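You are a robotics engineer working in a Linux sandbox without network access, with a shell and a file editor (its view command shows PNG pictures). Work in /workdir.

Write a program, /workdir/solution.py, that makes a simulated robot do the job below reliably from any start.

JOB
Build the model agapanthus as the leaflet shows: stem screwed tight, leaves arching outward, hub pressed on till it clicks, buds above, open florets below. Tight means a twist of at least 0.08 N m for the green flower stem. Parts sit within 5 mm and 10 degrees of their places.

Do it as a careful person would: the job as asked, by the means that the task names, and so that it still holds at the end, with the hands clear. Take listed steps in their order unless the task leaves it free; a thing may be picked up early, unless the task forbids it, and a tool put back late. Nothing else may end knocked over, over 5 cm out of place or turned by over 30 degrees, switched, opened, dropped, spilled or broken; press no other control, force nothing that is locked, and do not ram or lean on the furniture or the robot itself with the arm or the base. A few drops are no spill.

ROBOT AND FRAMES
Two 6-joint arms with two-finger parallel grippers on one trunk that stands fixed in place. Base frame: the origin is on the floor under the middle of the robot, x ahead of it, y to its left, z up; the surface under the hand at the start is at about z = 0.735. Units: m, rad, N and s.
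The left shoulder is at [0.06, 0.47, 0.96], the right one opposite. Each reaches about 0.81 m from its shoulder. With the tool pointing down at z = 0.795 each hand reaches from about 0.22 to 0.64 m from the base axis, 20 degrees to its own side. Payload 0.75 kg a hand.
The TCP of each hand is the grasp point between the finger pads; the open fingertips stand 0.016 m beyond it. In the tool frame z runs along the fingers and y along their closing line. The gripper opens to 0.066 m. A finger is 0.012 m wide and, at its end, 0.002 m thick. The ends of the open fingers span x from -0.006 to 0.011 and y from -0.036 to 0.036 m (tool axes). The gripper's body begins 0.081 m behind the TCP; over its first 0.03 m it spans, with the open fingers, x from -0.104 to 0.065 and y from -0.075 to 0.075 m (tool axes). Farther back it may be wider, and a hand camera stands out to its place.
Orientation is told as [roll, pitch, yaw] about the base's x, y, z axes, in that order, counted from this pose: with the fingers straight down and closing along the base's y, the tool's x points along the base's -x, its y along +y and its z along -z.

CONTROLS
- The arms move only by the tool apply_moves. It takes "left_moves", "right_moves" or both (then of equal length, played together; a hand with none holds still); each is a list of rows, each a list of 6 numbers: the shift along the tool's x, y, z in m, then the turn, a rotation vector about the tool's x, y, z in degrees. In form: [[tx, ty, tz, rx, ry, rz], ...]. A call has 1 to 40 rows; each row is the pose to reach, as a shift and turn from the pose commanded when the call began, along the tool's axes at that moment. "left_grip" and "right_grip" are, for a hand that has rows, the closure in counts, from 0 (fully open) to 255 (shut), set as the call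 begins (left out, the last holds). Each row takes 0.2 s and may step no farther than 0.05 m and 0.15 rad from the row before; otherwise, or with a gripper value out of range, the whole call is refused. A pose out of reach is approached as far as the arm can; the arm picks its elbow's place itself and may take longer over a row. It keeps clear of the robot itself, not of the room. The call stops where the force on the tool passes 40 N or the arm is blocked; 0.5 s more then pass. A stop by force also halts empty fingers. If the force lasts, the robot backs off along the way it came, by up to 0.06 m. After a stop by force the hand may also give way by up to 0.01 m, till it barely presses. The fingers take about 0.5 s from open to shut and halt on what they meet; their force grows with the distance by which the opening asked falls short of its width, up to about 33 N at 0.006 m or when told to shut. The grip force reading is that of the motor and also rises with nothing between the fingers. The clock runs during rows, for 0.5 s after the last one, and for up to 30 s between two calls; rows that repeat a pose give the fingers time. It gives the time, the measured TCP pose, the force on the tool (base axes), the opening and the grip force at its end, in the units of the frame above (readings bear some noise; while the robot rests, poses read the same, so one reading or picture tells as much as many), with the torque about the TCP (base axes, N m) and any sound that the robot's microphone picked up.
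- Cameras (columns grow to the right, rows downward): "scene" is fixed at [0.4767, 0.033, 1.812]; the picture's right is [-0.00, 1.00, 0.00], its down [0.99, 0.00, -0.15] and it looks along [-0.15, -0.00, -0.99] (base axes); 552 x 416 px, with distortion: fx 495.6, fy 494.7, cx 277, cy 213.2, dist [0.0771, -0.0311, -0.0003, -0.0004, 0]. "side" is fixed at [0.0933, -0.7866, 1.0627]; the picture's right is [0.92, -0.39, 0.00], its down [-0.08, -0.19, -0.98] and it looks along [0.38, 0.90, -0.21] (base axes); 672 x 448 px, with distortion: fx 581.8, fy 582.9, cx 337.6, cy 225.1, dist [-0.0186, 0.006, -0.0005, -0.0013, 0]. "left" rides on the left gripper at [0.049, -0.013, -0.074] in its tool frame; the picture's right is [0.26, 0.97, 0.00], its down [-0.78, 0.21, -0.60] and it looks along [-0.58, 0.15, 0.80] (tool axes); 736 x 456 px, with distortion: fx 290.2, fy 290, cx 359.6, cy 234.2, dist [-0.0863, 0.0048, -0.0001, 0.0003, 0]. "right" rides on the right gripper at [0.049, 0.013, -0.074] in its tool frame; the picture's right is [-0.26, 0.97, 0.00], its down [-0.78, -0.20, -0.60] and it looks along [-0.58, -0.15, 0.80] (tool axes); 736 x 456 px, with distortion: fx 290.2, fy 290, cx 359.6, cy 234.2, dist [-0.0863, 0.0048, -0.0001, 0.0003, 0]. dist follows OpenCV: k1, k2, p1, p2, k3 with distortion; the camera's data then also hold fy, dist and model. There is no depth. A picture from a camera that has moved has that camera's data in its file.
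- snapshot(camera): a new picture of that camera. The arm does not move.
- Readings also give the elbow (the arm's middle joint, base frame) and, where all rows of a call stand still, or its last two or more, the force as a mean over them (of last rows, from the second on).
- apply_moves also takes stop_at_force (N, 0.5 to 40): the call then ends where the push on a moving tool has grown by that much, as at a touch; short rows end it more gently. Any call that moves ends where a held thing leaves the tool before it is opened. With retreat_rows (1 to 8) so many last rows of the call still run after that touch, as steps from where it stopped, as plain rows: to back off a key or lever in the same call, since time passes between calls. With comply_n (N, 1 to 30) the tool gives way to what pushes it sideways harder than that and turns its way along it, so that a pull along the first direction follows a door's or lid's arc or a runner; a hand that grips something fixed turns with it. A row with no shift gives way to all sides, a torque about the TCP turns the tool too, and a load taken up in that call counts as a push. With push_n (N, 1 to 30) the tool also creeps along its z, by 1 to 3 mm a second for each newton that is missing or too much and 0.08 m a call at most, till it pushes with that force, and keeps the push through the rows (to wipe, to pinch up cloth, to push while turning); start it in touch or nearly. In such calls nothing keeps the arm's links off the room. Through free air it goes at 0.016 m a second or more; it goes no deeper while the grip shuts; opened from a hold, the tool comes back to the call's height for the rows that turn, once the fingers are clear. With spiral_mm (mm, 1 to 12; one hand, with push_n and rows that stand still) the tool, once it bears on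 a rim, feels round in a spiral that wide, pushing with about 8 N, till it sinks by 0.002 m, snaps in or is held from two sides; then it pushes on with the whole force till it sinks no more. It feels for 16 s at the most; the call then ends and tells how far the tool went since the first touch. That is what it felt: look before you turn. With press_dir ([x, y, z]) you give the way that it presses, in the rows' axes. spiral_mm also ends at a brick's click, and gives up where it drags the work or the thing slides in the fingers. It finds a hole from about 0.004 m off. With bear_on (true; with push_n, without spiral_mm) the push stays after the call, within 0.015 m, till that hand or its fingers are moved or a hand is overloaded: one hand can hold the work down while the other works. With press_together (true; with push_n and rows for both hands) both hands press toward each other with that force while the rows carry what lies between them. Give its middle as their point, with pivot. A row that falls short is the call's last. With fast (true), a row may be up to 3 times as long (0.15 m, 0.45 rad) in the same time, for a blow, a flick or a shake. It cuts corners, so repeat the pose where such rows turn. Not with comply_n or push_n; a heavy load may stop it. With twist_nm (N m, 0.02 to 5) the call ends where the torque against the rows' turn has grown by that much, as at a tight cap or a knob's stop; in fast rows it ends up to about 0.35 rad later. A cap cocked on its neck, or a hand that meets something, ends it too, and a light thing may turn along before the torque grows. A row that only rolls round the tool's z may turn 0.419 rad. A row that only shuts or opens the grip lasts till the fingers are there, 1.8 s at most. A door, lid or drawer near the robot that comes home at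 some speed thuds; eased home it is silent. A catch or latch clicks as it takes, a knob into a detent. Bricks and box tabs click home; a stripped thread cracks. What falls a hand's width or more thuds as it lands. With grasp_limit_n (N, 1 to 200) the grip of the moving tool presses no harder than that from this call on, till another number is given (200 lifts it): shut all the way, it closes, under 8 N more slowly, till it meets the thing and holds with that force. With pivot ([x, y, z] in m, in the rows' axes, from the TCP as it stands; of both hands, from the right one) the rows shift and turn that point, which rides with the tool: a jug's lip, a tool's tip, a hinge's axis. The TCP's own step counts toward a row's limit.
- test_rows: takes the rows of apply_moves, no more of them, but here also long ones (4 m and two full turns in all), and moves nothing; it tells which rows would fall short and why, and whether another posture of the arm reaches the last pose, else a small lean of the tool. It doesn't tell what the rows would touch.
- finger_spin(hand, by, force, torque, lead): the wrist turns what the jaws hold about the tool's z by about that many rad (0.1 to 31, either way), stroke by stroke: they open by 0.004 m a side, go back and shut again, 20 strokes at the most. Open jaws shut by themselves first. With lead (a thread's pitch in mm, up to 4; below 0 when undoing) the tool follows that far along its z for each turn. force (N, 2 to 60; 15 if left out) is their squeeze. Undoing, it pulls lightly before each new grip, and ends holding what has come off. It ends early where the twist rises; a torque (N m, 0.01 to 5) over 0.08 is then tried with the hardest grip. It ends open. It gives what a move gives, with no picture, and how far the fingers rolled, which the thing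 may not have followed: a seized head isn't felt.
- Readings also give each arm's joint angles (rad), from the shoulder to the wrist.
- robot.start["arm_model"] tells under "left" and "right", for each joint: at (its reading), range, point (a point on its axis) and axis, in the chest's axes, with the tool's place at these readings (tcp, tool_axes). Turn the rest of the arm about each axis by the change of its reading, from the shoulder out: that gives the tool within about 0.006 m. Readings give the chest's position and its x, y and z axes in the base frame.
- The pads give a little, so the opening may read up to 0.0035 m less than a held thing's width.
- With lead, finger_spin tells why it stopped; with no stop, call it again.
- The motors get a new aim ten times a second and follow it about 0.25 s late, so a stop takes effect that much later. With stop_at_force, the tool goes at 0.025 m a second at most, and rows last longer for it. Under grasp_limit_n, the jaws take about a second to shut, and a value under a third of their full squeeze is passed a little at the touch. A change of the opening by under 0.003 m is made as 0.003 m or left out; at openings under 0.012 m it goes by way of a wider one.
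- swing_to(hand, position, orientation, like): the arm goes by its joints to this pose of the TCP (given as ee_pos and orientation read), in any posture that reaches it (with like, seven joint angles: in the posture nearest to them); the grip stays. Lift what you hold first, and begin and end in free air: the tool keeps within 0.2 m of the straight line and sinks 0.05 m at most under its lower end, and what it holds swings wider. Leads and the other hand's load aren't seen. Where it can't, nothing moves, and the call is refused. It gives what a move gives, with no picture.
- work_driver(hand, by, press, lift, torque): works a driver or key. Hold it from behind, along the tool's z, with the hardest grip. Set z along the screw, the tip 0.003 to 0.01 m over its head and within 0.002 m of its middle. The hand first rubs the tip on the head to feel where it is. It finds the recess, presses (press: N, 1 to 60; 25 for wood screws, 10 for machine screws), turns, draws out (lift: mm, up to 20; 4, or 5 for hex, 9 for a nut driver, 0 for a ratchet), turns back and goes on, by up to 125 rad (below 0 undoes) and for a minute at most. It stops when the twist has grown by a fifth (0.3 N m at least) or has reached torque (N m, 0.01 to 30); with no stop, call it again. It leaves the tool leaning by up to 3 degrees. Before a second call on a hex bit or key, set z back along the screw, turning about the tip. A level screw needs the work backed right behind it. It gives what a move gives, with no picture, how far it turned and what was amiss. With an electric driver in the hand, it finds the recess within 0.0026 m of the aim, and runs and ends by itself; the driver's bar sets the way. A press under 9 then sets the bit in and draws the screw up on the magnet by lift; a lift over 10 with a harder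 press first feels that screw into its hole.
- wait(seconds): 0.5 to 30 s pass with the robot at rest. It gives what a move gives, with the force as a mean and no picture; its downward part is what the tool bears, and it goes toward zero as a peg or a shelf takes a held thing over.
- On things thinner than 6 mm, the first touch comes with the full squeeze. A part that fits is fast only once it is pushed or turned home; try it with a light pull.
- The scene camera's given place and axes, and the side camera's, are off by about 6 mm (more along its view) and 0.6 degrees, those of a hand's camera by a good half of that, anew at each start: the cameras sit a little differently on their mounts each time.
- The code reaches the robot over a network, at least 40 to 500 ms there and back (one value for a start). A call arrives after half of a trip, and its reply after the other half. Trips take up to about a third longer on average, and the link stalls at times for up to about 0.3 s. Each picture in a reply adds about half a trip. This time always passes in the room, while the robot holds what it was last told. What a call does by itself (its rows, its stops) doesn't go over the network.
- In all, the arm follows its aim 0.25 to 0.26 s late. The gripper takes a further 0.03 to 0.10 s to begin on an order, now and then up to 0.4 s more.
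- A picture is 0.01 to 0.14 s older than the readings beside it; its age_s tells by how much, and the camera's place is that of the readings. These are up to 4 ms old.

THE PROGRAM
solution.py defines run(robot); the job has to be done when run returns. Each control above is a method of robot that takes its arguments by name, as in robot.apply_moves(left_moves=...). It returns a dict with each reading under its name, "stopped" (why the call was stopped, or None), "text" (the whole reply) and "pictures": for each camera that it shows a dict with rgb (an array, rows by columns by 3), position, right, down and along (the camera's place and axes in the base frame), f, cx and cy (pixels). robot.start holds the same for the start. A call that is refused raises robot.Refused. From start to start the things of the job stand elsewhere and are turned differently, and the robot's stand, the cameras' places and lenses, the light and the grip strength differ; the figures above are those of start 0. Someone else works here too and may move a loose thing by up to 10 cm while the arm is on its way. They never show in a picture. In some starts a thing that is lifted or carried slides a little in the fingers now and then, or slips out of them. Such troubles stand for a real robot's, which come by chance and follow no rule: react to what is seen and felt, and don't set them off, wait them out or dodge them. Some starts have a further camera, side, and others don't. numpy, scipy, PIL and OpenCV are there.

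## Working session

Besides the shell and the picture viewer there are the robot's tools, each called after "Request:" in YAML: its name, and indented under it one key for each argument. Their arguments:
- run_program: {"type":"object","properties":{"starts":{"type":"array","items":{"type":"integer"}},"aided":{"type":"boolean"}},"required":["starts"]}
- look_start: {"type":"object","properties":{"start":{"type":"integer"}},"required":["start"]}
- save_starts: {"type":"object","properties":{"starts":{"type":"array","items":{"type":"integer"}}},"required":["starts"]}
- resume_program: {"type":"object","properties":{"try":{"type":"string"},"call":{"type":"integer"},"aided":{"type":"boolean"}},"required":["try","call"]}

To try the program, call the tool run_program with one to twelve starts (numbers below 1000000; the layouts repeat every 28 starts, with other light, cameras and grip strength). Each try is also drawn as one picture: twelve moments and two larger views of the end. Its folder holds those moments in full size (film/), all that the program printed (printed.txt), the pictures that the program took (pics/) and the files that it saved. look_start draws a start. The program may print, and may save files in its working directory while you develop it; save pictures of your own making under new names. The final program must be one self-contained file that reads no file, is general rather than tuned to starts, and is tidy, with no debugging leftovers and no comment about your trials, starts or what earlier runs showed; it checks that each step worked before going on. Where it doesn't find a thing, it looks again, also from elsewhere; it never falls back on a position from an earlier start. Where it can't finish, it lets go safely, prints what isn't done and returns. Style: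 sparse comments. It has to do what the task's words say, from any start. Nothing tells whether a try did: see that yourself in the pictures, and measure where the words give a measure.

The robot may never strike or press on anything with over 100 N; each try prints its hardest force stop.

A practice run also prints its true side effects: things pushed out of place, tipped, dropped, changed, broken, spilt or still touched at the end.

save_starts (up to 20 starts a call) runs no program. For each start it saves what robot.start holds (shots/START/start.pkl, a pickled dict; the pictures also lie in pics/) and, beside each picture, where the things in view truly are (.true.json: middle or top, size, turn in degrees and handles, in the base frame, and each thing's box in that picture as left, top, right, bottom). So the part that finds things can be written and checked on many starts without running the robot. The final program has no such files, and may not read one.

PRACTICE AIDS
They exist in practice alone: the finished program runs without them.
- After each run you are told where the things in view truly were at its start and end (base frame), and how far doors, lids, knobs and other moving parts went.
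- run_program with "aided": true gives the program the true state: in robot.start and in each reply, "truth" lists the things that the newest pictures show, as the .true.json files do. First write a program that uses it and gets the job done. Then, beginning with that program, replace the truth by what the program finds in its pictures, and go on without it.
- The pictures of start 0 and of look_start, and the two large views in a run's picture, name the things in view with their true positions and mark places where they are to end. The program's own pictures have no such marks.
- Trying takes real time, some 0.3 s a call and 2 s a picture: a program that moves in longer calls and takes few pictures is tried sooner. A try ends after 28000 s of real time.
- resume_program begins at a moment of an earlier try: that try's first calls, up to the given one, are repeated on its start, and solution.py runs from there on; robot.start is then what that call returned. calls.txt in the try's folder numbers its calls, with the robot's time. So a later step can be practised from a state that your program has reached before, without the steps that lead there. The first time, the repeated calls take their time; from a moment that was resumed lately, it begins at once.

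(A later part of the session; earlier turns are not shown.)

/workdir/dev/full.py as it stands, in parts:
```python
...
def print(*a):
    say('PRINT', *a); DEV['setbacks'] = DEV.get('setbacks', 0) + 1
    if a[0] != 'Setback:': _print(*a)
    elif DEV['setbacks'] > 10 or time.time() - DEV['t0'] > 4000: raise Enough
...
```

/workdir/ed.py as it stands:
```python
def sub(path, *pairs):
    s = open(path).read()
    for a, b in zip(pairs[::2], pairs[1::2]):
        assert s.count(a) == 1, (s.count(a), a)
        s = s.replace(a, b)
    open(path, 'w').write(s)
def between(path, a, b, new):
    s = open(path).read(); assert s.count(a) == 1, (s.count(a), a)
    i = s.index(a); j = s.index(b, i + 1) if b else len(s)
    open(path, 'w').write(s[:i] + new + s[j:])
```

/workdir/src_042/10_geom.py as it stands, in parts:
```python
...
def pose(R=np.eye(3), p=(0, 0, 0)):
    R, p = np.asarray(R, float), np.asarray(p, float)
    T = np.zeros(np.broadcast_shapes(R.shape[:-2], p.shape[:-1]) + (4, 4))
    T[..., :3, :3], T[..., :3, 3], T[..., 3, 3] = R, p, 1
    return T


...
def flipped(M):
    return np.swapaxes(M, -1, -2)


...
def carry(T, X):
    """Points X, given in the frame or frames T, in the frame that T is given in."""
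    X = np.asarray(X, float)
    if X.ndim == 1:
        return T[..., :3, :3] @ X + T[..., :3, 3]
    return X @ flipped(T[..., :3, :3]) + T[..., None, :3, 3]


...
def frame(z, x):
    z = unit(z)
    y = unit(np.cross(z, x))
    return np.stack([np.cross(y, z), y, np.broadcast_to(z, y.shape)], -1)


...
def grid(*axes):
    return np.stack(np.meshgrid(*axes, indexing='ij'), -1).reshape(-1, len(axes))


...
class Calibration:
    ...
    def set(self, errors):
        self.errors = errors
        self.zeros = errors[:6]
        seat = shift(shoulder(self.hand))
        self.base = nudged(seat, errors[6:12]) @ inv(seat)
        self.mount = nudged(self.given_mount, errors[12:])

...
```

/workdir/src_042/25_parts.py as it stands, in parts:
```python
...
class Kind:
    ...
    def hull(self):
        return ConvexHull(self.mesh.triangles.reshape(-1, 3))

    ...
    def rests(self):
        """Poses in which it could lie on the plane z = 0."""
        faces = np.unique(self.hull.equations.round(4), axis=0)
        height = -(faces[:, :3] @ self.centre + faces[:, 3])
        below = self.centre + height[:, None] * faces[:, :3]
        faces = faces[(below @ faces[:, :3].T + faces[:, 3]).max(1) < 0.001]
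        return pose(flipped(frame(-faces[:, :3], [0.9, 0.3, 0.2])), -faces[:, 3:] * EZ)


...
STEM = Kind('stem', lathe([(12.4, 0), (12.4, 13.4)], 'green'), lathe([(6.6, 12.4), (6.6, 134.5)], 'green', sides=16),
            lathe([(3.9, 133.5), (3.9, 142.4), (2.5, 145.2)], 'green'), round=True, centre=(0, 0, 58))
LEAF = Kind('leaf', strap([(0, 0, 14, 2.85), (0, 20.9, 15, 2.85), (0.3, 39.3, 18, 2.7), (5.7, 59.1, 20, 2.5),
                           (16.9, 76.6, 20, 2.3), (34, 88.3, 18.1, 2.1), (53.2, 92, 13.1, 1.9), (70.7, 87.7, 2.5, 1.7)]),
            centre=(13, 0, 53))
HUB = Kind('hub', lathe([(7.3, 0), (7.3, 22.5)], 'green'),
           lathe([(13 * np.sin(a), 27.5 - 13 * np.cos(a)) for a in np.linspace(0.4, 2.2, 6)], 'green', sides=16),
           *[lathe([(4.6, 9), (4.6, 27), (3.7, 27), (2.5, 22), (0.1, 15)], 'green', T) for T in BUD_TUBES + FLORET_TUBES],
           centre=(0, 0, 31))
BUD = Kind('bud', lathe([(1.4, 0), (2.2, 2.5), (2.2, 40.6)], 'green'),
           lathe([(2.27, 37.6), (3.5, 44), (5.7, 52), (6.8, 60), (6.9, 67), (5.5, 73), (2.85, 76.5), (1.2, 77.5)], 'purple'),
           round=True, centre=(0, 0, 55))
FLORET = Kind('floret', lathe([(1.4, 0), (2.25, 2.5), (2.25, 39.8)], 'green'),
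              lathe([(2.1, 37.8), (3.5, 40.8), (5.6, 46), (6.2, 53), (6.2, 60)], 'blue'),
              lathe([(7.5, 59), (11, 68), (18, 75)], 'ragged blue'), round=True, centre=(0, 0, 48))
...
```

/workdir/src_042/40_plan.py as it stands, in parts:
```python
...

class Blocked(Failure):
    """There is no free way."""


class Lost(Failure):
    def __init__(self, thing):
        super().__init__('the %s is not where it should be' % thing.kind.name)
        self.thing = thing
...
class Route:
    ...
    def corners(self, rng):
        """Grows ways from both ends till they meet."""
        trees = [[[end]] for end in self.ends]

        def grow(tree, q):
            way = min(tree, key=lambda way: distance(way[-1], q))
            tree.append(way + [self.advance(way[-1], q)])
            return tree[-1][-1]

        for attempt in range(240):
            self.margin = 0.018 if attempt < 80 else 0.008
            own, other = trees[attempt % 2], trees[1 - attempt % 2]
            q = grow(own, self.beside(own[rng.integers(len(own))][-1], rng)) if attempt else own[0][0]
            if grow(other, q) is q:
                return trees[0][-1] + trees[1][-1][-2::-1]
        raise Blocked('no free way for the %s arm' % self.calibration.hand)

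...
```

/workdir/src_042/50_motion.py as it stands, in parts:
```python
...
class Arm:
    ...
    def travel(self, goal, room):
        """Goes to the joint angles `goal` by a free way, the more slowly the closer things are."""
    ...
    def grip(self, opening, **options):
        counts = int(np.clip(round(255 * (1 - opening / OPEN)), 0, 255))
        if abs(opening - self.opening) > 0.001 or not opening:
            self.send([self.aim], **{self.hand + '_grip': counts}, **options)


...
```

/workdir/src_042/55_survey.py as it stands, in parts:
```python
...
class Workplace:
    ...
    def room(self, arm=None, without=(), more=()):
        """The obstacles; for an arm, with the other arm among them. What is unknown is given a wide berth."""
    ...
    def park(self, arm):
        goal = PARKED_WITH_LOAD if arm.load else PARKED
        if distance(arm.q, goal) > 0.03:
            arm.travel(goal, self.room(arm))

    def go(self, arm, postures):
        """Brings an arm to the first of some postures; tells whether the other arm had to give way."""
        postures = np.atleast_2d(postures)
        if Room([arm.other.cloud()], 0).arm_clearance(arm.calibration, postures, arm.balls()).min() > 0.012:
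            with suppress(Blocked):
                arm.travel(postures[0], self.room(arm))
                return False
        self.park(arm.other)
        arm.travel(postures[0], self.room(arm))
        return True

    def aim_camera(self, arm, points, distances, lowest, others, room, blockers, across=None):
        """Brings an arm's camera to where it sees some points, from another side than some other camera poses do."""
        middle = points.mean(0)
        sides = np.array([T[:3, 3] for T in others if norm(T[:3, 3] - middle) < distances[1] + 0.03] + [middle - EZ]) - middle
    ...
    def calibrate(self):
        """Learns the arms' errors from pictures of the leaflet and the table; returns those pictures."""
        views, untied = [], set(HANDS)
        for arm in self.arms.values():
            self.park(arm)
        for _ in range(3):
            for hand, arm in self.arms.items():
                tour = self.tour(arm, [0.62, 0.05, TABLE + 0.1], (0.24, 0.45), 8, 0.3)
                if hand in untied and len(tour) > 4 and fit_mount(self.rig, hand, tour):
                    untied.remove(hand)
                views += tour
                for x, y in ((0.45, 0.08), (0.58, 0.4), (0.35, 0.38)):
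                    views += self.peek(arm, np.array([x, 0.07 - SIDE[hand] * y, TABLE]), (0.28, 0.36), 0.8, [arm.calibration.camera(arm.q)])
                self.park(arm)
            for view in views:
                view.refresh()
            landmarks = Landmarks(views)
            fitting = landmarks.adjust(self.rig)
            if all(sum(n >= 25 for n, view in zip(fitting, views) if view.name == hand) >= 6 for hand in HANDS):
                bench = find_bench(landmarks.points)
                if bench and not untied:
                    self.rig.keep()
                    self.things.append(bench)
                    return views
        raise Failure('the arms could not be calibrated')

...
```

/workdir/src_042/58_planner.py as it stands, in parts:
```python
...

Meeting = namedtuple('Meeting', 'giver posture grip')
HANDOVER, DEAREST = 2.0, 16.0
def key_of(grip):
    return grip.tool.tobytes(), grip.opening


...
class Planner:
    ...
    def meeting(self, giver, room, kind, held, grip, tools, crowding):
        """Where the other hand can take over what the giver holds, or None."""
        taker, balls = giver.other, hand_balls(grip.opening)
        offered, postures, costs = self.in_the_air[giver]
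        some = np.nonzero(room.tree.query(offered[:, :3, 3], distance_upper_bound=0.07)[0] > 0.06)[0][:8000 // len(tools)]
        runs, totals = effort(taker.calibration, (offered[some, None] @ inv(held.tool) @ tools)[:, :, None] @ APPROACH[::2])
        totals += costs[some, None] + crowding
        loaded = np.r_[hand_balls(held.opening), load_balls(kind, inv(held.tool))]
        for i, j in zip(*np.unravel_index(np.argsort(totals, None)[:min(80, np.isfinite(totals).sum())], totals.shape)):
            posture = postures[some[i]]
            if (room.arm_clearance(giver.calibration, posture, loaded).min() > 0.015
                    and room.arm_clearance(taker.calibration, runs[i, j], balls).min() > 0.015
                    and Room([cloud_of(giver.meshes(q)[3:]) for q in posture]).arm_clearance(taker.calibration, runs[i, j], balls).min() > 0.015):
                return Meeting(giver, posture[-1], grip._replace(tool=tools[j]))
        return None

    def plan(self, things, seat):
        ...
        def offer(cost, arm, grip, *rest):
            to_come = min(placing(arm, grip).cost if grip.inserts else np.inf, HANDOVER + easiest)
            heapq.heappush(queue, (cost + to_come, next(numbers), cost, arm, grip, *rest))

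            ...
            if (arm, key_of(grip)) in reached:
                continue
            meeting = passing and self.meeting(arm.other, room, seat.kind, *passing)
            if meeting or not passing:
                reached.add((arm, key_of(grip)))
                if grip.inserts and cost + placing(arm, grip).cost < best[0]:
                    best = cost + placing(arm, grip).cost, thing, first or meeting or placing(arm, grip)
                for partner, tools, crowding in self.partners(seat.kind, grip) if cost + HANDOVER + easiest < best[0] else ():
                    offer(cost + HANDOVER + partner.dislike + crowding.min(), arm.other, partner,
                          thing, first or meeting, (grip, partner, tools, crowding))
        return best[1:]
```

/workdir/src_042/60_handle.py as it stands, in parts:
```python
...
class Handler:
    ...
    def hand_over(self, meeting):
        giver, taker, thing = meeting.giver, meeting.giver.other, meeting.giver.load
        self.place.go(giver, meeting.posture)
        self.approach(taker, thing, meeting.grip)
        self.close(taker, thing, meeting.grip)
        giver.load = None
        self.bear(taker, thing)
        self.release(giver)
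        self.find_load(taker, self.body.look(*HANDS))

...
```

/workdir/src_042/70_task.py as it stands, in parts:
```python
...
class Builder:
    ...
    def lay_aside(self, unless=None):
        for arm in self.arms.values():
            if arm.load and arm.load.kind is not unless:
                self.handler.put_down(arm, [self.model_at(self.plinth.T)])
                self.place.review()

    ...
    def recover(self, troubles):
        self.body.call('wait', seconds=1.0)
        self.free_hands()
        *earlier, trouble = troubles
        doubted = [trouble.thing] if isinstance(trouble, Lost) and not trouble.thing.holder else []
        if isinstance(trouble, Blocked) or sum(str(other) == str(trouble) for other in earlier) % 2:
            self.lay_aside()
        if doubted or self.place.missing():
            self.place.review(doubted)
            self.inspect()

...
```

```bash
cd /workdir; cat > e_.py <<'E'
from ed import *
sub('src/40_plan.py', '''class Blocked(Failure):
    """There is no free way."""
''', '''class Blocked(Failure):
    """There is no room for something."""


class NoWay(Blocked):
    """An arm finds no route from where the arms stand."""
''', "raise Blocked('no free way for the %s arm'", "raise NoWay('no free way for the %s arm'")
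sub('src/55_survey.py', '''    def go(self, arm, postures):''', '''    def park_both(self):
        for arm in [*self.arms.values()] * 2:
            with suppress(Blocked):
                self.park(arm)

    def go(self, arm, postures):''',
'''        self.park(arm.other)
        arm.travel(postures[0], self.room(arm))
        return True''', '''        try:
            self.park(arm.other)
        except NoWay:
            self.park(arm)
            self.park(arm.other)
        arm.travel(postures[0], self.room(arm))
        return True''',
'''        for arm in self.arms.values():
            with suppress(Blocked):
                self.park(arm)
        views, spots =''', '''        self.park_both()
        views, spots =''')
sub('src/70_task.py', '''        if isinstance(trouble, Blocked) or sum(str(other) == str(trouble) for other in earlier) % 2:
            self.lay_aside()
''', '''        if isinstance(trouble, NoWay):
            self.place.park_both()
        if type(trouble) is Blocked or sum(str(other) == str(trouble) for other in earlier) % 2:
            self.lay_aside()
''')
sub('src/58_planner.py', "'giver posture grip')", "'giver posture grip pattern')",
 "return Meeting(giver, posture[-1], grip._replace(tool=tools[j]))", "return Meeting(giver, posture[-1], grip._replace(tool=tools[j]), grip)",
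 '''                    offer(cost + HANDOVER + partner.dislike + crowding.min(), arm.other, partner,
                          thing, first or meeting, (grip, partner, tools, crowding))''',
 '''                    toll = HANDOVER + partner.dislike + crowding.min() + self.tried[thing, arm.other, key_of(partner)]
                    offer(cost + toll, arm.other, partner, thing, first or meeting, (grip, partner, tools, crowding))''')
sub('src/60_handle.py', '''meeting.giver.load
        self.place.go(giver''', '''meeting.giver.load
        self.planner.tried[thing, taker, key_of(meeting.pattern)] += 1
        self.place.go(giver''')
sub('src/25_parts.py', '''faces = faces[(below @ faces[:, :3].T + faces[:, 3]).max(1) < 0.001]''', '''faces = faces[((below @ faces[:, :3].T + faces[:, 3]).max(1) < 0.001) & (height < 0.04)]''')
E
python e_.py; grep -n "rests" src/*.py dev/*.py; cat t66.py; cat rp.py; cat dev/log.py dev/full.py
```

```text
src/25_parts.py:25:    def rests(self):
src/37_find.py:171:        R = np.r_[Rotation.random(700, rng).as_matrix(), rng.choice(kind.rests, 500)[:, :3, :3], np.tile(np.eye(3), (200, 1, 1))]
src/60_handle.py:35:    def rests(self):
src/60_handle.py:182:    def release(self, arm, rests=()):
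src/60_handle.py:189:            clouds = [carry(T, thing.mesh.skin) for T in (thing.T, *rests)]
src/60_handle.py:253:                colours, rests = Colours(views[-4:], [other for other in self.place.things if other is not thing]), seat.rests()
src/60_handle.py:254:                thing.T = rests[colours.likeness(thing.kind, rests, views[-4:]).argmax()]
src/60_handle.py:292:        self.release(arm, seat.rests() if seat.play else ())
src/60_handle.py:363:        resting = spin(self.rng.uniform(0, 2 * np.pi, 1500)) @ self.rng.choice(thing.kind.rests, 1500)
# why no takings for the loose part at a checkpoint
from rp import *
exec(compile(open('dev/log.py').read(), 'log', 'exec')) if 'state' not in globals() else None
run, n, kind = sys.argv[1], int(sys.argv[2]), {'bud': BUD, 'floret': FLORET, 'leaf': LEAF, 'hub': HUB, 'stem': STEM}[sys.argv[3]]
b = ckb(run, n)
for t in b.loose(kind):
    if b.planner.takings(t): continue
    print(t.centre, t.T[:3, 2], 'bench frame', carry(inv(b.place.one(BENCH).T), t.centre), 'wall', b.place.to_wall)
    room = b.place.room(without=[t])
    for arm in b.arms.values():
        rows = []
        for k, g in enumerate(GRIPS[kind] + PICKING_GRIPS.get(kind, [])):
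            at = (turned(t.T, kind) @ g.tool)[:, None]; runs = np.concatenate([at @ APPROACH, shift(np.outer((0.02, 0.04), EZ)) @ at], 1)
            q, c = effort(arm.calibration, runs); balls = hand_balls(g.opening, g.width)
            floor = (carry(at[:, 0], balls[:, :3])[..., 2] - balls[:, 3]).min(1) - TABLE
            gaps = room.arm_clearance(arm.calibration, q, balls).min(-1); ease = comfort(*arm.calibration.joints(runs)).min(-1)
            rows += [(k, j, floor[j], gaps[j], ease[j], *at[j, 0, :3, 2]) for j in range(len(at))]
        R = np.array(rows); print(arm.hand, 'n', len(R), 'over table', (R[:, 2] > 0).sum(), 'clear', (R[:, 3] > 0).sum(), 'reach', (R[:, 4] > 0).sum(), 'reach&over', ((R[:, 4] > 0) & (R[:, 2] > 0)).sum())
        print(R[np.argsort(-np.minimum(R[:, 3] * 30, R[:, 4]))[:5]].round(3))
from off import *
import json, sys
from tr import log
class Fake:
    class Refused(Exception): pass
    def __init__(s, run): s.run = run; s.L = {d['n']: d for d in log(run)}; s.n = 0; S = [n for n, d in s.L.items() if d['call'] == 'snapshot']; P = sorted((f for f in glob.glob('runs/%s/pics/*.png' % run) if '/000_' not in f), key=lambda f: int(f.split('/')[-1].split('_')[0])); s.files = dict(zip(S[::-1], P[::-1]))
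    def pic(s, n, cam):
        base = s.files[n][:-4]; assert base.endswith(cam); p = json.load(open(base + '.json')); p['rgb'] = cv2.imread(base + '.png')[..., ::-1].copy(); return p
    def snapshot(s, camera): s.n += 1; return {'pictures': {camera: s.pic(s.n, camera)}}
    def look(s, body, last):
        """views of the run of snapshots that ends at call `last`"""
        n = last
        while s.L[n]['call'] == 'snapshot': n -= 1
        body.robot = s; body.read(s.L[n]); cams = []
        for k in range(last, n, -1):
            if s.L[k]['args']['camera'] in cams: break
            cams.insert(0, s.L[k]['args']['camera'])
        s.n = last - len(cams); return body.look(*cams)
def ck(run, n):
    f = max((f for f in glob.glob('runs/%s/d/*.pkl' % run) if 'hunt' not in f and int(f[:-4].split('_')[-1]) <= n), key=lambda f: int(f[:-4].split('_')[-1]))
    return rebuilt(undump(f))
def tagged(run, tag, lo, hi):
    return [n for l in open('runs/%s/trace.txt' % run) if l[0] == '[' and ('] ' + tag) in l and lo <= (n := int(l[1:].split()[0])) <= hi]
def ckb(run, n):
    b = ck(run, n); b.fasteners = {STEM: b.screw, HUB: b.press}; return b


# ---- development only
import pickle, time, io, os, sys, traceback, zlib
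np.set_printoptions(precision=4, suppress=True, linewidth=200)
DEV = dict(calls=0, t=0.0, t0=time.time(), pics={}, log=None, dumps=0, run=os.getcwd(), truth=None)
SHARED = {k: v for k, v in list(globals().items()) if isinstance(v, Kind)}
SHARED.update({k + '.mesh': v.mesh for k, v in list(SHARED.items())})
SHARED.update({k: v for k, v in list(globals().items()) if isinstance(v, type) and v.__module__ == Kind.__module__})
Grip.__new__.__defaults__ = (0,) * 3
IDS = {id(v): k for k, v in SHARED.items()}
class Pk(pickle.Pickler):
    def persistent_id(s, o): return 'robot' if o is DEV.get('robot', s) else IDS.get(id(o))
class Un(pickle.Unpickler):
    def persistent_load(s, k): return DEV.get('robot') if k == 'robot' else SHARED[k]
def say(*a):
    with open(DEV['run'] + '/trace.txt', 'a') as f: __import__('builtins').print('[%d t%.0f w%.0f c%.0f]' % (DEV['calls'] + DEV.get('base', 0), DEV['t'], time.time() - DEV['t0'], time.process_time()), *a, file=f)
def dump(name, obj):
    os.makedirs(DEV['run'] + '/d', exist_ok=True); b = io.BytesIO(); Pk(b).dump(obj)
    open(DEV['run'] + '/d/%s.pkl' % name, 'wb').write(b.getvalue())
def undump(path): return Un(open(path, 'rb')).load()
Arm.hold = None; Body.clicked = False
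def rebuilt(old):
    if hasattr(old.seats[0], 'play'): old.planner.__init__(old.place); return old
    b = Builder(old.place); b.site = old.site
    for t in b.place.things: t.riders = ()
    for s, o in zip(b.seats, old.seats):
        if o.part: s.fill(o.part)
        if o in old.fastened: b.fastened.add(s)
        if o in old.fastened and s.kind is STEM: s.part.T = s.T
    return b
def _wset(s, d): vars(s).update({'lost': [], 'to_wall': .115, **d})
Workplace.__setstate__ = _wset
Seat.__setstate__ = lambda s, d: vars(s).update({'lookouts': [], **d})
def _vget(s): return {k: v for k, v in vars(s).items() if k not in ('rgb', 'maps', 'free', 'robot', 'image')}
def _vset(s, d):
    import glob
    vars(s).update(d); s.maps = {}
    s.file = sorted(glob.glob('%s/pics/*_%s.png' % (s.run, s.name)), key=lambda f: int(f.split('/')[-1].split('_')[0]))[s.number]
    s.rgb = cv2.imread(s.file)[..., ::-1].copy()
View.__getstate__, View.__setstate__ = _vget, _vset
_vinit = View.__init__
def _vi(s, picture, name, *a): _vinit(s, picture, name, *a); s.number, s.run = picture.get('number', 0), DEV['run']
View.__init__ = _vi
class Spy:
    def __init__(s, robot):
        s.r, s.start, s.Refused = robot, robot.start, robot.Refused
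        DEV['log'] = open('log.pkl', 'wb'); DEV['robot'] = s
        import glob
        for f in glob.glob('pics/*.png'): c = f.split('_')[-1][:-4]; DEV['pics'][c] = DEV['pics'].get(c, 0) + 1
    def __getattr__(s, name):
        def f(**a):
            try: r = getattr(s.r, name)(**a)
            except s.Refused as e: say('REFUSED', name, e); raise
            DEV['calls'] += 1; DEV['t'] = r.get('t', DEV['t'])
            for c, p in (r.get('pictures') or {}).items(): p['number'] = DEV['pics'].get(c, 0); DEV['pics'][c] = p['number'] + 1
            if r.get('truth'): DEV['truth'] = r['truth']
            extra = {k: v for k, v in r.items() if v and k not in ('t', 'text', 'pictures', 'truth') and not k.startswith(('left_', 'right_', 'chest', 'left joints', 'right joints'))}
            if extra: say(name, extra)
            d = {k: v for k, v in r.items() if k != 'pictures'}; d.update(call=name, args=a, n=DEV['calls']); pickle.dump(d, DEV['log']); DEV['log'].flush()
            return r
        return f
def hook(owner, name, after=None, before=None):
    get, put = (owner.__getitem__, owner.__setitem__) if isinstance(owner, dict) else (lambda n: getattr(owner, n), lambda n, v: setattr(owner, n, v))
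    old = get(name)
    def f(*a, **k):
        if before: before(*a, **k)
        r = old(*a, **k)
        if after: after(r, *a, **k)
        return r
    put(name, f)
def show(t): return '%s %s z%s yaw %.0f%s' % (t.kind.name, (t.T[:3, 3] * 1e3).round(1), t.T[:3, 2].round(2), np.degrees(heading(t.T)), ' in ' + t.holder if t.holder else '')
def restore(robot, path):
    Spy(robot); w = undump('/workdir/runs/' + path + '.pkl'); b = w.body if hasattr(w, 'body') else w.place.body; b.read(robot.start); return w
def point(name, obj):
    DEV['dumps'] += 1; n = DEV['calls'] + DEV.get('base', 0); obj.call_number = n; dump('%s_%d' % (name, n), obj); say('POINT %s_%d' % (name, n))
def resume(robot, path):
    Spy(robot); h = undump('/workdir/runs/' + path + '.pkl'); h.body.read(robot.start); DEV['base'] = getattr(h, 'call_number', 57); return h
def overlay(view, lines, scale=2, pad=40):
    uv = np.concatenate([l.uv for l in lines if l.thing.kind is not PLINTH or len(lines) == 1] + [np.zeros((0, 2))])
    if not len(uv): uv = np.array([[0, 0], view.size])
    c = (uv.min(0) + uv.max(0)) / 2; r = max(np.ptp(uv, axis=0).max() / 2 + pad, 60); scale = 240 / r
    M = np.array([[scale, 0, 240 - scale * c[0]], [0, scale, 240 - scale * c[1]]])
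    im = cv2.warpAffine(view.rgb[..., ::-1], M, (480, 480), flags=cv2.INTER_CUBIC)
    for l in lines:
        X, miss = l.misses()
        for p, m, s in zip(view.project(X) * scale + M[:, 2], miss, l.strength): cv2.circle(im, tuple(np.rint(np.clip(p, -1e4, 1e4) * 8).astype(int)), 6, (0, 255, 255) if abs(m) < 1.3 and s > 0.12 else (0, 0, 255), -1, cv2.LINE_AA, 3)
    return im
def fit_shots(r, rig, spreads, views, *a, **k):
    if not DEV.get('shots'): return
    os.makedirs(DEV['run'] + '/f', exist_ok=True); n = DEV['calls'] + DEV.get('base', 0); DEV['shot'] = DEV.get('shot', 0) + 1
    cv2.imwrite(DEV['run'] + '/f/%04d_%03d.jpg' % (n, DEV['shot']), np.hstack([overlay(v, [l for t in r for l in r[t] if l.view is v]) for v in views[-2:]]))
def traced(detail=True):
    DEV['shots'] = True; hook(globals(), 'fit', after=fit_shots)
    if detail: hook(Arm, 'drive', after=lambda r, s, path, *a, **k: say('  drive', len(path), (twist_to(fk(s.hand, path[-1]), fk(s.hand, s.q))[3:] * 1e3).round(1), s.force, s.opening, np.round(k['force'], 1) if 'force' in k else ''))
    hook(Arm, 'travel', after=lambda r, s, g, room: say('travel', s.hand, g.round(2)))
    hook(Arm, 'grip', after=lambda r, s, o, **k: o == 0 and say('grip', s.hand, s.opening))
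    hook(Handler, 'fit', after=lambda r, s, sp, *a, **k: say('measure', np.round([agreement(r[t]) for t in sp], 2), *[show(t) for t in sp]))
    hook(Handler, 'sight', after=lambda r, s, arm, seat, **k: say('sight aside %.1f over mouth %.1f turn %.1f' % (r[0] * 1e3, (r[1] - seat.depth) * 1e3, np.degrees(r[2]))))
    hook(Seat, 'holds', after=lambda r, s, t: s.offset(t.T)[0] < 0.02 and say('HOLDS', r, s.name, (np.array(s.offset(t.T)) * [1e3, 1e3, 57.3]).round(1)))
    def gi(t, g): return int(np.argmin([abs(x.tool[2] - g.tool[2]).sum() if t.kind.round else abs(x.tool - g.tool).sum() for x in GRIPS[t.kind] + PICKING_GRIPS.get(t.kind, [])]))
    hook(Handler, 'take', before=lambda s, t, v: say('TAKE', show(t), v.arm.hand, gi(t, v.grip), round(v.cost, 1)))
    hook(Handler, 'hand_over', before=lambda s, m: say('PASS', m.giver.hand, gi(m.giver.load, m.grip), fk(m.giver.hand, m.posture)[:3, 3].round(2)))
    hook(Handler, 'insert', before=lambda s, seat, v: say('INSERT', seat.name, v.arm.hand, round(v.cost, 1)))
    hook(Handler, 'put_down', before=lambda s, a, *x, **k: say('PUTDOWN', a.hand))
    hook(Workplace, 'forget', before=lambda s, t: say('FORGET', show(t)))
    hook(Workplace, 'add', before=lambda s, t: s.lost and say('ADD', show(t)))
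    hook(Workplace, 'confirm', after=lambda r, s, t, *a: say('confirm', r, round(DEV['settle'], 2), show(t)))
    hook(globals(), 'settle', after=lambda r, *a, **k: DEV.update(settle=r))
    hook(Workplace, 'close_ups', before=lambda s, t, *a, **k: say('CLOSEUPS', t.round(3), [k.name for k in s.missing()]))
    hook(Arm, 'roll', after=lambda r, s, by, c, **k: k and say('  twist %.3f' % (-s.torque @ s.tool[:3, 2])))
_print = print
class Enough(BaseException): pass
def print(*a):
    say('PRINT', *a); DEV['setbacks'] = DEV.get('setbacks', 0) + 1
    if a[0] != 'Setback:': _print(*a)
    elif DEV['setbacks'] > 10 or time.time() - DEV['t0'] > 4000: raise Enough
def truths(b, when):
    DEV['robot'].snapshot(camera='scene'); pickle.dump(DEV['truth'], open('truth_%s.pkl' % when, 'wb'))
def _bget(s): return {k: v for k, v in vars(s).items() if k not in ('fasteners',)}
def _bset(s, d): vars(s).update(d); s.fasteners = {STEM: s.screw, HUB: s.press}
Builder.__getstate__, Builder.__setstate__ = _bget, _bset
Planner.__getstate__ = lambda s: {'place': s.place}
def instrument():
    traced(); DEV['shots'] = False
    def before(s, seat): DEV['shots'] = True; point('%s%d' % (seat.name, s.seats.index(seat)), s)
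    hook(Builder, 'install', before=before)
    hook(Handler, 'shove', before=lambda s, t: say('SHOVE', show(t)))
    hook(Arm, 'drag', after=lambda r, s, m: say('DRAG', m[:2], r[:2].round(3)))
    hook(Builder, 'recover', before=lambda s, t: (setattr(s, 'trouble', (type(t[-1]).__name__, getattr(t[-1], 'thing', None))), point('recover', s)))
    hook(Builder, 'finish', after=lambda r, s: point('end', s))
    hook(Workplace, 'hunt', before=lambda s, v: dump('hunt_%d' % (DEV['calls'] + DEV.get('base', 0)), (s, v)))
_run = run
def run(robot):
    try: run_(robot)
    except Enough: _print('DEV STOP')
def run_(robot):
    instrument()
    if not RESUME: return _run(Spy(robot))
    b = rebuilt(resume(robot, RESUME))
    if 'probe' in globals(): return probe(b)
    if 'recover' in RESUME:
        DEV['shots'] = True; kind, thing = b.trouble
        with suppress(Failure): b.recover([Lost(thing) if thing else globals()[kind]()])
    b.build(); b.finish()
```

```bash
cd /workdir; cat src/10_geom.py src/20_shapes.py
```

```text
"""Builds the model agapanthus: stem, leaves, hub, buds and florets, in the leaflet's order."""
import heapq
import itertools
from collections import Counter, namedtuple
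from contextlib import contextmanager, suppress
from functools import cached_property

import cv2
import numpy as np
from scipy import ndimage, sparse
from scipy.sparse.csgraph import connected_components
from scipy.spatial import ConvexHull, cKDTree
from scipy.spatial.transform import Rotation

norm = np.linalg.norm
EX, EY, EZ = np.eye(3)
TABLE = 0.735


# ---------------------------------------------------------------- geometry

def unit(v):
    v = np.asarray(v, float)
    return v / (norm(v, axis=-1, keepdims=True) + 1e-12)


def rot(v):
    return Rotation.from_rotvec(v).as_matrix()


def rotvec(R):
    return Rotation.from_matrix(R).as_rotvec()


def axis_rot(k, a):
    a = np.asarray(a, float)
    i, j = (k + 1) % 3, (k + 2) % 3
    R = np.zeros(a.shape + (3, 3))
    R[..., k, k] = 1
    R[..., i, i] = R[..., j, j] = np.cos(a)
    R[..., j, i] = np.sin(a)
    R[..., i, j] = -R[..., j, i]
    return R


def pose(R=np.eye(3), p=(0, 0, 0)):
    R, p = np.asarray(R, float), np.asarray(p, float)
    T = np.zeros(np.broadcast_shapes(R.shape[:-2], p.shape[:-1]) + (4, 4))
    T[..., :3, :3], T[..., :3, 3], T[..., 3, 3] = R, p, 1
    return T


def shift(p):
    return pose(p=p)


def spin(a, k=2):
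    return pose(axis_rot(k, a))


def flipped(M):
    return np.swapaxes(M, -1, -2)


def inv(T):
    R = flipped(T[..., :3, :3])
    return pose(R, -(R @ T[..., :3, 3:])[..., 0])


def carry(T, X):
    """Points X, given in the frame or frames T, in the frame that T is given in."""
    X = np.asarray(X, float)
    if X.ndim == 1:
        return T[..., :3, :3] @ X + T[..., :3, 3]
    return X @ flipped(T[..., :3, :3]) + T[..., None, :3, 3]


def nudged(T, twist):
    """T turned about its own origin and shifted, both along the outer axes."""
    return pose(rot(twist[..., :3]) @ T[:3, :3], T[:3, 3] + twist[..., 3:])


def twist_to(A, B):
    return np.concatenate([rotvec(B[..., :3, :3] @ flipped(A[..., :3, :3])), B[..., :3, 3] - A[..., :3, 3]], -1)


def skew(v):
    S = np.zeros(v.shape[:-1] + (3, 3))
    S[..., 0, 1], S[..., 0, 2], S[..., 1, 2] = -v[..., 2], v[..., 1], -v[..., 0]
    return S - flipped(S)


def angle(a, b):
    return np.arccos(np.clip(np.sum(unit(a) * unit(b), -1), -1, 1))


def wrap(a, period=2 * np.pi):
    return (a + period / 2) % period - period / 2


def frame(z, x):
    z = unit(z)
    y = unit(np.cross(z, x))
    return np.stack([np.cross(y, z), y, np.broadcast_to(z, y.shape)], -1)


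def rigid(M):
    """The pose that is nearest to a stretched one."""
    return pose(frame(M[:3, 2], M[:3, 0]), M[:3, 3])


def heading(T):
    return np.arctan2(T[1, 0], T[0, 0])


def grid(*axes):
    return np.stack(np.meshgrid(*axes, indexing='ij'), -1).reshape(-1, len(axes))


def spread_out(points, count):
    """Numbers of points that lie far apart, beginning with the first."""
    chosen, distance = [0], np.inf
    while len(chosen) < min(count, len(points)):
        distance = np.minimum(distance, norm(points - points[chosen[-1]], axis=1))
        chosen.append(distance.argmax())
    return chosen


# -------------------------------------------------------------- kinematics

HANDS = ('left', 'right')
SIDE = {'left': -1.0, 'right': 1.0}
OTHER = {'left': 'right', 'right': 'left'}
UPPER_ARM, CRANK, FOREARM, HAND = 0.30585, 0.19596, 0.3, 0.1998
Q_LOW = np.array([-3.054, -1.815, 0.035, -3.054, -1.832, -3.054])
Q_HIGH = np.array([3.054, 1.221, 3.106, 3.054, 2.199, 3.054])
DOWN = np.diag([-1.0, 1.0, -1.0])
FLANGE = np.array([[0, 0, 1.0], [0, 1, 0], [-1, 0, 0]])


def shoulder(hand):
    return np.array([0.06, -0.47 * SIDE[hand], 0.96])


def chain(hand, q):
    """Tool pose, elbow and wrist at the joint angles q."""
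    s = SIDE[hand]
    waist = axis_rot(2, s * q[..., 0])
    elbow = shoulder(hand) + UPPER_ARM * (waist @ axis_rot(1, q[..., 1] + CRANK))[..., 2]
    fore = waist @ axis_rot(1, q[..., 1] + q[..., 2] - np.pi / 2)
    wrist = elbow + FOREARM * fore[..., 0]
    R = fore @ axis_rot(0, s * q[..., 3]) @ axis_rot(1, q[..., 4]) @ axis_rot(0, s * q[..., 5]) @ FLANGE
    return pose(R, wrist + HAND * R[..., 2]), elbow, wrist


def fk(hand, q):
    return chain(hand, q)[0]


def ik(hand, T, bend=1.0):
    """Joint angles for the tool poses T with the wrist bent to the side `bend`, and the arm's stretch."""
    s = SIDE[hand]
    w = T[..., :3, 3] - HAND * T[..., :3, 2] - shoulder(hand)
    level, stretch = np.hypot(w[..., 0], w[..., 1]), norm(w, axis=-1)
    waist = np.arctan2(w[..., 1], w[..., 0])
    lift = np.arccos(np.clip((UPPER_ARM ** 2 + stretch ** 2 - FOREARM ** 2) / (2 * UPPER_ARM * stretch), -1, 1))
    fold = np.arccos(np.clip((stretch ** 2 - UPPER_ARM ** 2 - FOREARM ** 2) / (2 * UPPER_ARM * FOREARM), -1, 1))
    q1, q2 = np.arctan2(level, w[..., 2]) - lift - CRANK, fold + CRANK
    M = flipped(axis_rot(2, waist) @ axis_rot(1, q1 + q2 - np.pi / 2)) @ T[..., :3, :3] @ FLANGE.T
    q3 = np.arctan2(bend * M[..., 1, 0], -bend * M[..., 2, 0])
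    q4 = bend * np.arccos(np.clip(M[..., 0, 0], -1, 1))
    q5 = np.arctan2(bend * M[..., 0, 1], bend * M[..., 0, 2])
    return np.stack([s * waist, q1, q2, s * q3, q4, s * q5], -1), stretch


def jacobian(hand, q):
    return twist_to(fk(hand, q), fk(hand, q + 1e-5 * np.eye(6))).T / 1e-5


def sharpened(hand, q, T):
    """The coarse joint readings q, improved by the finer reading T of the tool's pose."""
    w = np.repeat([0.7, 5.0], 3)
    J = jacobian(hand, q) * w[:, None]
    return q + np.linalg.solve(J.T @ J + np.eye(6), J.T @ (w * twist_to(fk(hand, q), T)))


def read_pose(reply, hand):
    return pose(Rotation.from_euler('xyz', reply[hand + '_orientation']).as_matrix() @ DOWN, reply[hand + '_ee_pos'])


def read_joints(reply, hand):
    return sharpened(hand, np.delete(reply[hand + '_joint angles'], 2), read_pose(reply, hand))


def given_pose(picture):
    axes = np.array([picture['right'], picture['down'], picture['along']], float).T
    return pose(Rotation.from_matrix(axes).as_matrix(), picture['position'])


class Calibration:
    """How an arm differs from its readings: joint zeros, the seat of its base and that of its camera."""
    SPREAD = np.r_[0.015, 0.01, 0.01, 0.06, 0.03, 0.08, [0.002] * 3, [0.004] * 3, [0.008] * 3, [0.004] * 3]

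    def __init__(self, hand, mount):
        self.hand, self.given_mount = hand, mount
        self.set(np.zeros(18))

    def set(self, errors):
        self.errors = errors
        self.zeros = errors[:6]
        seat = shift(shoulder(self.hand))
        self.base = nudged(seat, errors[6:12]) @ inv(seat)
        self.mount = nudged(self.given_mount, errors[12:])

    def tool(self, q):
        return self.base @ fk(self.hand, q + self.zeros)

    def camera(self, q):
        return self.tool(q) @ self.mount

    def joints(self, T, bend=1.0):
        q, stretch = ik(self.hand, inv(self.base) @ T, bend)
        return wrap(q - self.zeros), stretch

    def camera_slopes(self, qs):
        errors, T = self.errors, self.camera(qs)
        slopes = []
        for step in 1e-5 * np.eye(18):
            self.set(errors + step)
            slopes.append(twist_to(T, self.camera(qs)) / 1e-5)
        self.set(errors)
        return np.stack(slopes, -1)


# ------------------------------------------------------------------ shapes

HUES = ('green', 'blue', 'purple')
BLUES = ('blue', 'ragged blue', 'purple')


def loft(rings, tone):
    """A closed body through a row of equal polygons. Bodies without a tone only hide what is behind them."""
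    rings = np.asarray(rings, float)
    m, k = rings.shape[:2]
    a = (np.arange(m - 1)[:, None] * k + np.arange(k)).ravel()
    b = a - a % k + (a + 1) % k
    fan = np.c_[np.zeros(k - 2, int), np.arange(1, k - 1), np.arange(2, k)]
    faces = np.r_[np.c_[a, b, b + k], np.c_[a, b + k, a + k], fan[:, ::-1], fan + (m - 1) * k]
    corners = rings.reshape(-1, 3)
    if np.linalg.det(corners[faces]).sum() < 0:
        faces = faces[:, ::-1]
    return corners, faces, tone


def lathe(profile, tone, T=np.eye(4), sides=12):
    """A turned body from (radius, height) pairs in mm."""
    circle = axis_rot(2, np.arange(sides) * 2 * np.pi / sides)[..., 0] * (1 + 1.65 / sides ** 2)
    return loft([carry(T, (r * circle + z * EZ) / 1000) for r, z in profile], tone)


def oblong(x0, x1, y0, y1, z):
    return np.array([[x0, y0, z], [x1, y0, z], [x1, y1, z], [x0, y1, z]]) / 1000


def block(x0, x1, y0, y1, z0, z1, tone=None, T=np.eye(4)):
    return loft([carry(T, oblong(x0, x1, y0, y1, z)) for z in (z0, z1)], tone)


def strap(spine):
    """A leaf from rows of (outward, height, width, thickness) in mm."""
    spine = np.array(spine) / 1000
    middle = np.c_[spine[:, 0], 0 * spine[:, 0], spine[:, 1]]
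    along = unit(np.diff(middle, axis=0))
    face = np.cross(EY, unit(np.r_[along[:1], along] + np.r_[along, along[-1:]]))
    corners = [middle + a * face * spine[:, 3:] / 2 + b * EY * spine[:, 2:3] / 2
               for a, b in ((-1, -1), (1, -1), (1, 1), (-1, 1))]
    return loft(np.stack(corners, 1), 'green')


def packed(corners, largest=0.016):
    """Balls (x, y, z, radius) that fill a loft of quadrangles."""
    balls = []
    for cell in itertools.pairwise(corners.reshape(-1, 4, 3)[:, [[0, 1], [3, 2]]]):
        cell = np.array(cell)
        sizes = np.array([norm(np.diff(cell, axis=k), axis=-1).mean() for k in range(3)])
        counts = np.maximum(np.rint(sizes / np.clip(sizes.min(), 0.004, largest)), 1)
        share = grid(*[(np.arange(n) + 0.5) / n for n in counts])
        centres = np.einsum('ni,nj,nk,ijkd->nd', *np.stack([1 - share.T, share.T], -1), cell)
        balls.append(np.c_[centres, np.full(len(centres), 0.39 * norm(sizes / counts))])
    return np.concatenate(balls)


class Mesh:
    def __init__(self, *bodies, grain=0.003):
        self.bodies, self.grain = bodies, grain
        self.triangles = np.concatenate([corners[faces] for corners, faces, _ in bodies])
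        points = self.triangles.reshape(-1, 3)
        self.middle = (points.min(0) + points.max(0)) / 2
        self.radius = norm(points - self.middle, axis=1).max()
        ends, normals, tones = [np.zeros((0, 2, 3))], [np.zeros((0, 2, 3))], []
        for corners, faces, tone in bodies:
            if tone is None or tone.startswith('ragged'):
                continue
            a, b, c = corners[faces].transpose(1, 0, 2)
            edges = np.sort(faces[:, [[0, 1], [1, 2], [2, 0]]].reshape(-1, 2), 1)
            twins = np.lexsort(edges.T).reshape(-1, 2)
            sides = unit(np.cross(b - a, c - a) * 1e6)[twins // 3]
            bent = angle(sides[:, 0], sides[:, 1]) > 0.02
            ends.append(corners[edges[twins[bent, 0]]])
            normals.append(sides[bent])
            tones += [tone] * bent.sum()
        self.ends, self.normals, self.tones = np.concatenate(ends), np.concatenate(normals), np.array(tones)
        self.sharp = angle(self.normals[:, 0], self.normals[:, 1]) > 1.0

    @cached_property
    def skins(self):
        """For each body, points about one grain apart all over it."""
        skins = []
        for corners, faces, _ in self.bodies:
            points = [corners]
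            for triangle in corners[faces]:
                a, b, c = np.roll(triangle, -norm(triangle[[1, 2, 0]] - triangle[[2, 0, 1]], axis=1).argmax(), 0)
                share = grid(*[np.linspace(0, 1, 2 + int(1.2 * norm(end - a) / self.grain)) for end in (b, c)])
                points.append(a + share[share.sum(1) <= 1] @ [b - a, c - a])
            points = np.concatenate(points)
            skins.append(points[np.unique(np.rint(points / self.grain) @ [1, 1e3, 1e6], return_index=True)[1]])
        return skins

    @cached_property
    def skin(self):
        return np.concatenate(self.skins)

    def skins_of(self, tone):
        return [skin for skin, body in zip(self.skins, self.bodies) if body[2] in (tone, 'ragged ' + tone)]

    @cached_property
    def probes(self):
        """Well spread points just under the surface, by tone."""
        probes = {}
        for tone in HUES:
            if skins := self.skins_of(tone):
                skin = np.concatenate(skins)
                chosen = skin[spread_out(skin, int(np.clip(len(skin) / 8, 14, 40)))]
                probes[tone] = (chosen + skin[cKDTree(skin).query(chosen, 10)[1]].mean(1)) / 2
        return probes
```

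```bash
cd /workdir; cat > e_.py <<'E'
from ed import *
between('src/25_parts.py', '''        """Poses in which it could lie on the plane z = 0."""''', '''        return pose(flipped(frame(-faces''', '''        """Poses in which it lies firmly on the plane z = 0."""
        faces = np.unique(self.hull.equations.round(4), axis=0)
        heights = -(faces[:, :3] @ self.centre + faces[:, 3])
        plumb_lines = grid((-0.13, 0.13), (-0.13, 0.13), (1,)) @ flipped(frame(faces[:, :3], [0.9, 0.3, 0.2]))
        feet = self.centre + heights[:, None, None] * plumb_lines
        faces = faces[(feet @ faces[:, :3].T + faces[:, 3]).max((1, 2)) < 0.0012]
''')
E
python e_.py; cat off.py | head -30; cat > t76.py <<'E'
from off import *
for k in (STEM, LEAF, HUB, BUD, FLORET):
    R = k.rests
    print(k.name, len(R), sorted(set(np.round(R[:, 2, 2], 1))), sorted(set(np.round(carry(R, k.centre)[:, 2] * 1e3))))
E
python t76.py; git -C /workdir status 2>/dev/null | head -1; sed -n 20,35p src_042/25_parts.py
```

```text
import glob, pickle, os, time
for f in sorted(glob.glob('src/*.py')): exec(compile(open(f).read(), f, 'exec'))
from ld import load, pics, rgb as _rgb
from mont import mont
np.set_printoptions(precision=4, suppress=True, linewidth=200)
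NOM = {'left': pose(rot([-0.54388, -0.41898, 1.26332]), [0.049, -0.013, -0.074]), 'right': pose(rot([-0.44805, -0.58337, 1.75938]), [0.049, 0.013, -0.074])}
def mkviews(run):
    L = load(run); rig = Rig(NOM); V = []; fixed = {}; cache = {}
    for p in pics(L):
        r = p['reading']; st = {}
        for h in HANDS:
            if (id(r), h) not in cache: cache[id(r), h] = Station((0.001, 0.0003), calibration=rig.arms[h], q=read_joints(r, h))
            st[h] = cache[id(r), h]
        if p['name'] not in HANDS: st[p['name']] = fixed.setdefault(p['name'], Station((0.012, 0.008), given_pose(p)))
        v = View(dict(p, rgb=_rgb(p)), p['name'], st, {h: r[h + '_opening'] for h in HANDS}); v.tag = p['tag']; v.file = p['file']; v.truth = p['truth']
        V.append(v)
    return L, rig, V
def ortho(v, T, xr, yr, res=0.0005):
    g = grid(np.arange(*yr, res), np.arange(*xr, res)); X = carry(T, np.c_[g[:, 1], g[:, 0], 0 * g[:, 0]])
    uv = v.project(X).reshape(len(np.arange(*yr, res)), -1, 2).astype(np.float32)
    return cv2.remap(v.rgb, uv, None, cv2.INTER_CUBIC)[..., ::-1], cv2.remap(v.free, uv, None, cv2.INTER_NEAREST)
def calviews(run):
    L,rig,V=mkviews(run)
    HV=[v for v in V if v.name in HANDS]
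    rig.mean,rig.certainty,dev,pts=pickle.load(open(f'runs/{run}/cal.pkl','rb'))
    for h,e in zip(HANDS,rig.mean.reshape(2,18)):
        rig.arms[h].set(e.copy())
        m=np.percentile([cv2.cvtColor(v.rgb,cv2.COLOR_RGB2GRAY) for v in HV if v.name==h],75,axis=0)
        for v in HV:
            if v.name==h: v.free=cv2.erode((m>75).astype(np.uint8),np.ones((5,5)))
stem 29 [np.float64(-0.0), np.float64(1.0)] [np.float64(10.0), np.float64(58.0)]
leaf 21 [np.float64(-0.5), np.float64(-0.3), np.float64(0.0), np.float64(0.1), np.float64(0.6)] [np.float64(9.0), np.float64(10.0), np.float64(11.0), np.float64(24.0)]
hub 125 [np.float64(-1.0), np.float64(-0.9), np.float64(-0.8), np.float64(-0.7), np.float64(-0.6), np.float64(-0.5), np.float64(-0.4), np.float64(0.4), np.float64(0.5), np.float64(1.0)] [np.float64(18.0), np.float64(19.0), np.float64(21.0), np.float64(24.0), np.float64(25.0), np.float64(31.0)]
bud 24 [np.float64(0.0), np.float64(0.1)] [np.float64(6.0), np.float64(7.0)]
floret 13 [np.float64(-1.0), np.float64(0.2)] [np.float64(12.0), np.float64(27.0)]

    def lowest(self, T):
        return carry(T, self.hull.points[self.hull.vertices])[..., 2].min(-1)

    @cached_property
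    def rests(self):
        """Poses in which it could lie on the plane z = 0."""
        faces = np.unique(self.hull.equations.round(4), axis=0)
        height = -(faces[:, :3] @ self.centre + faces[:, 3])
        below = self.centre + height[:, None] * faces[:, :3]
        faces = faces[(below @ faces[:, :3].T + faces[:, 3]).max(1) < 0.001]
        return pose(flipped(frame(-faces[:, :3], [0.9, 0.3, 0.2])), -faces[:, 3:] * EZ)


class Thing:
    """A thing with its pose: in the room, or in the tool frame of the hand that holds it."""
```

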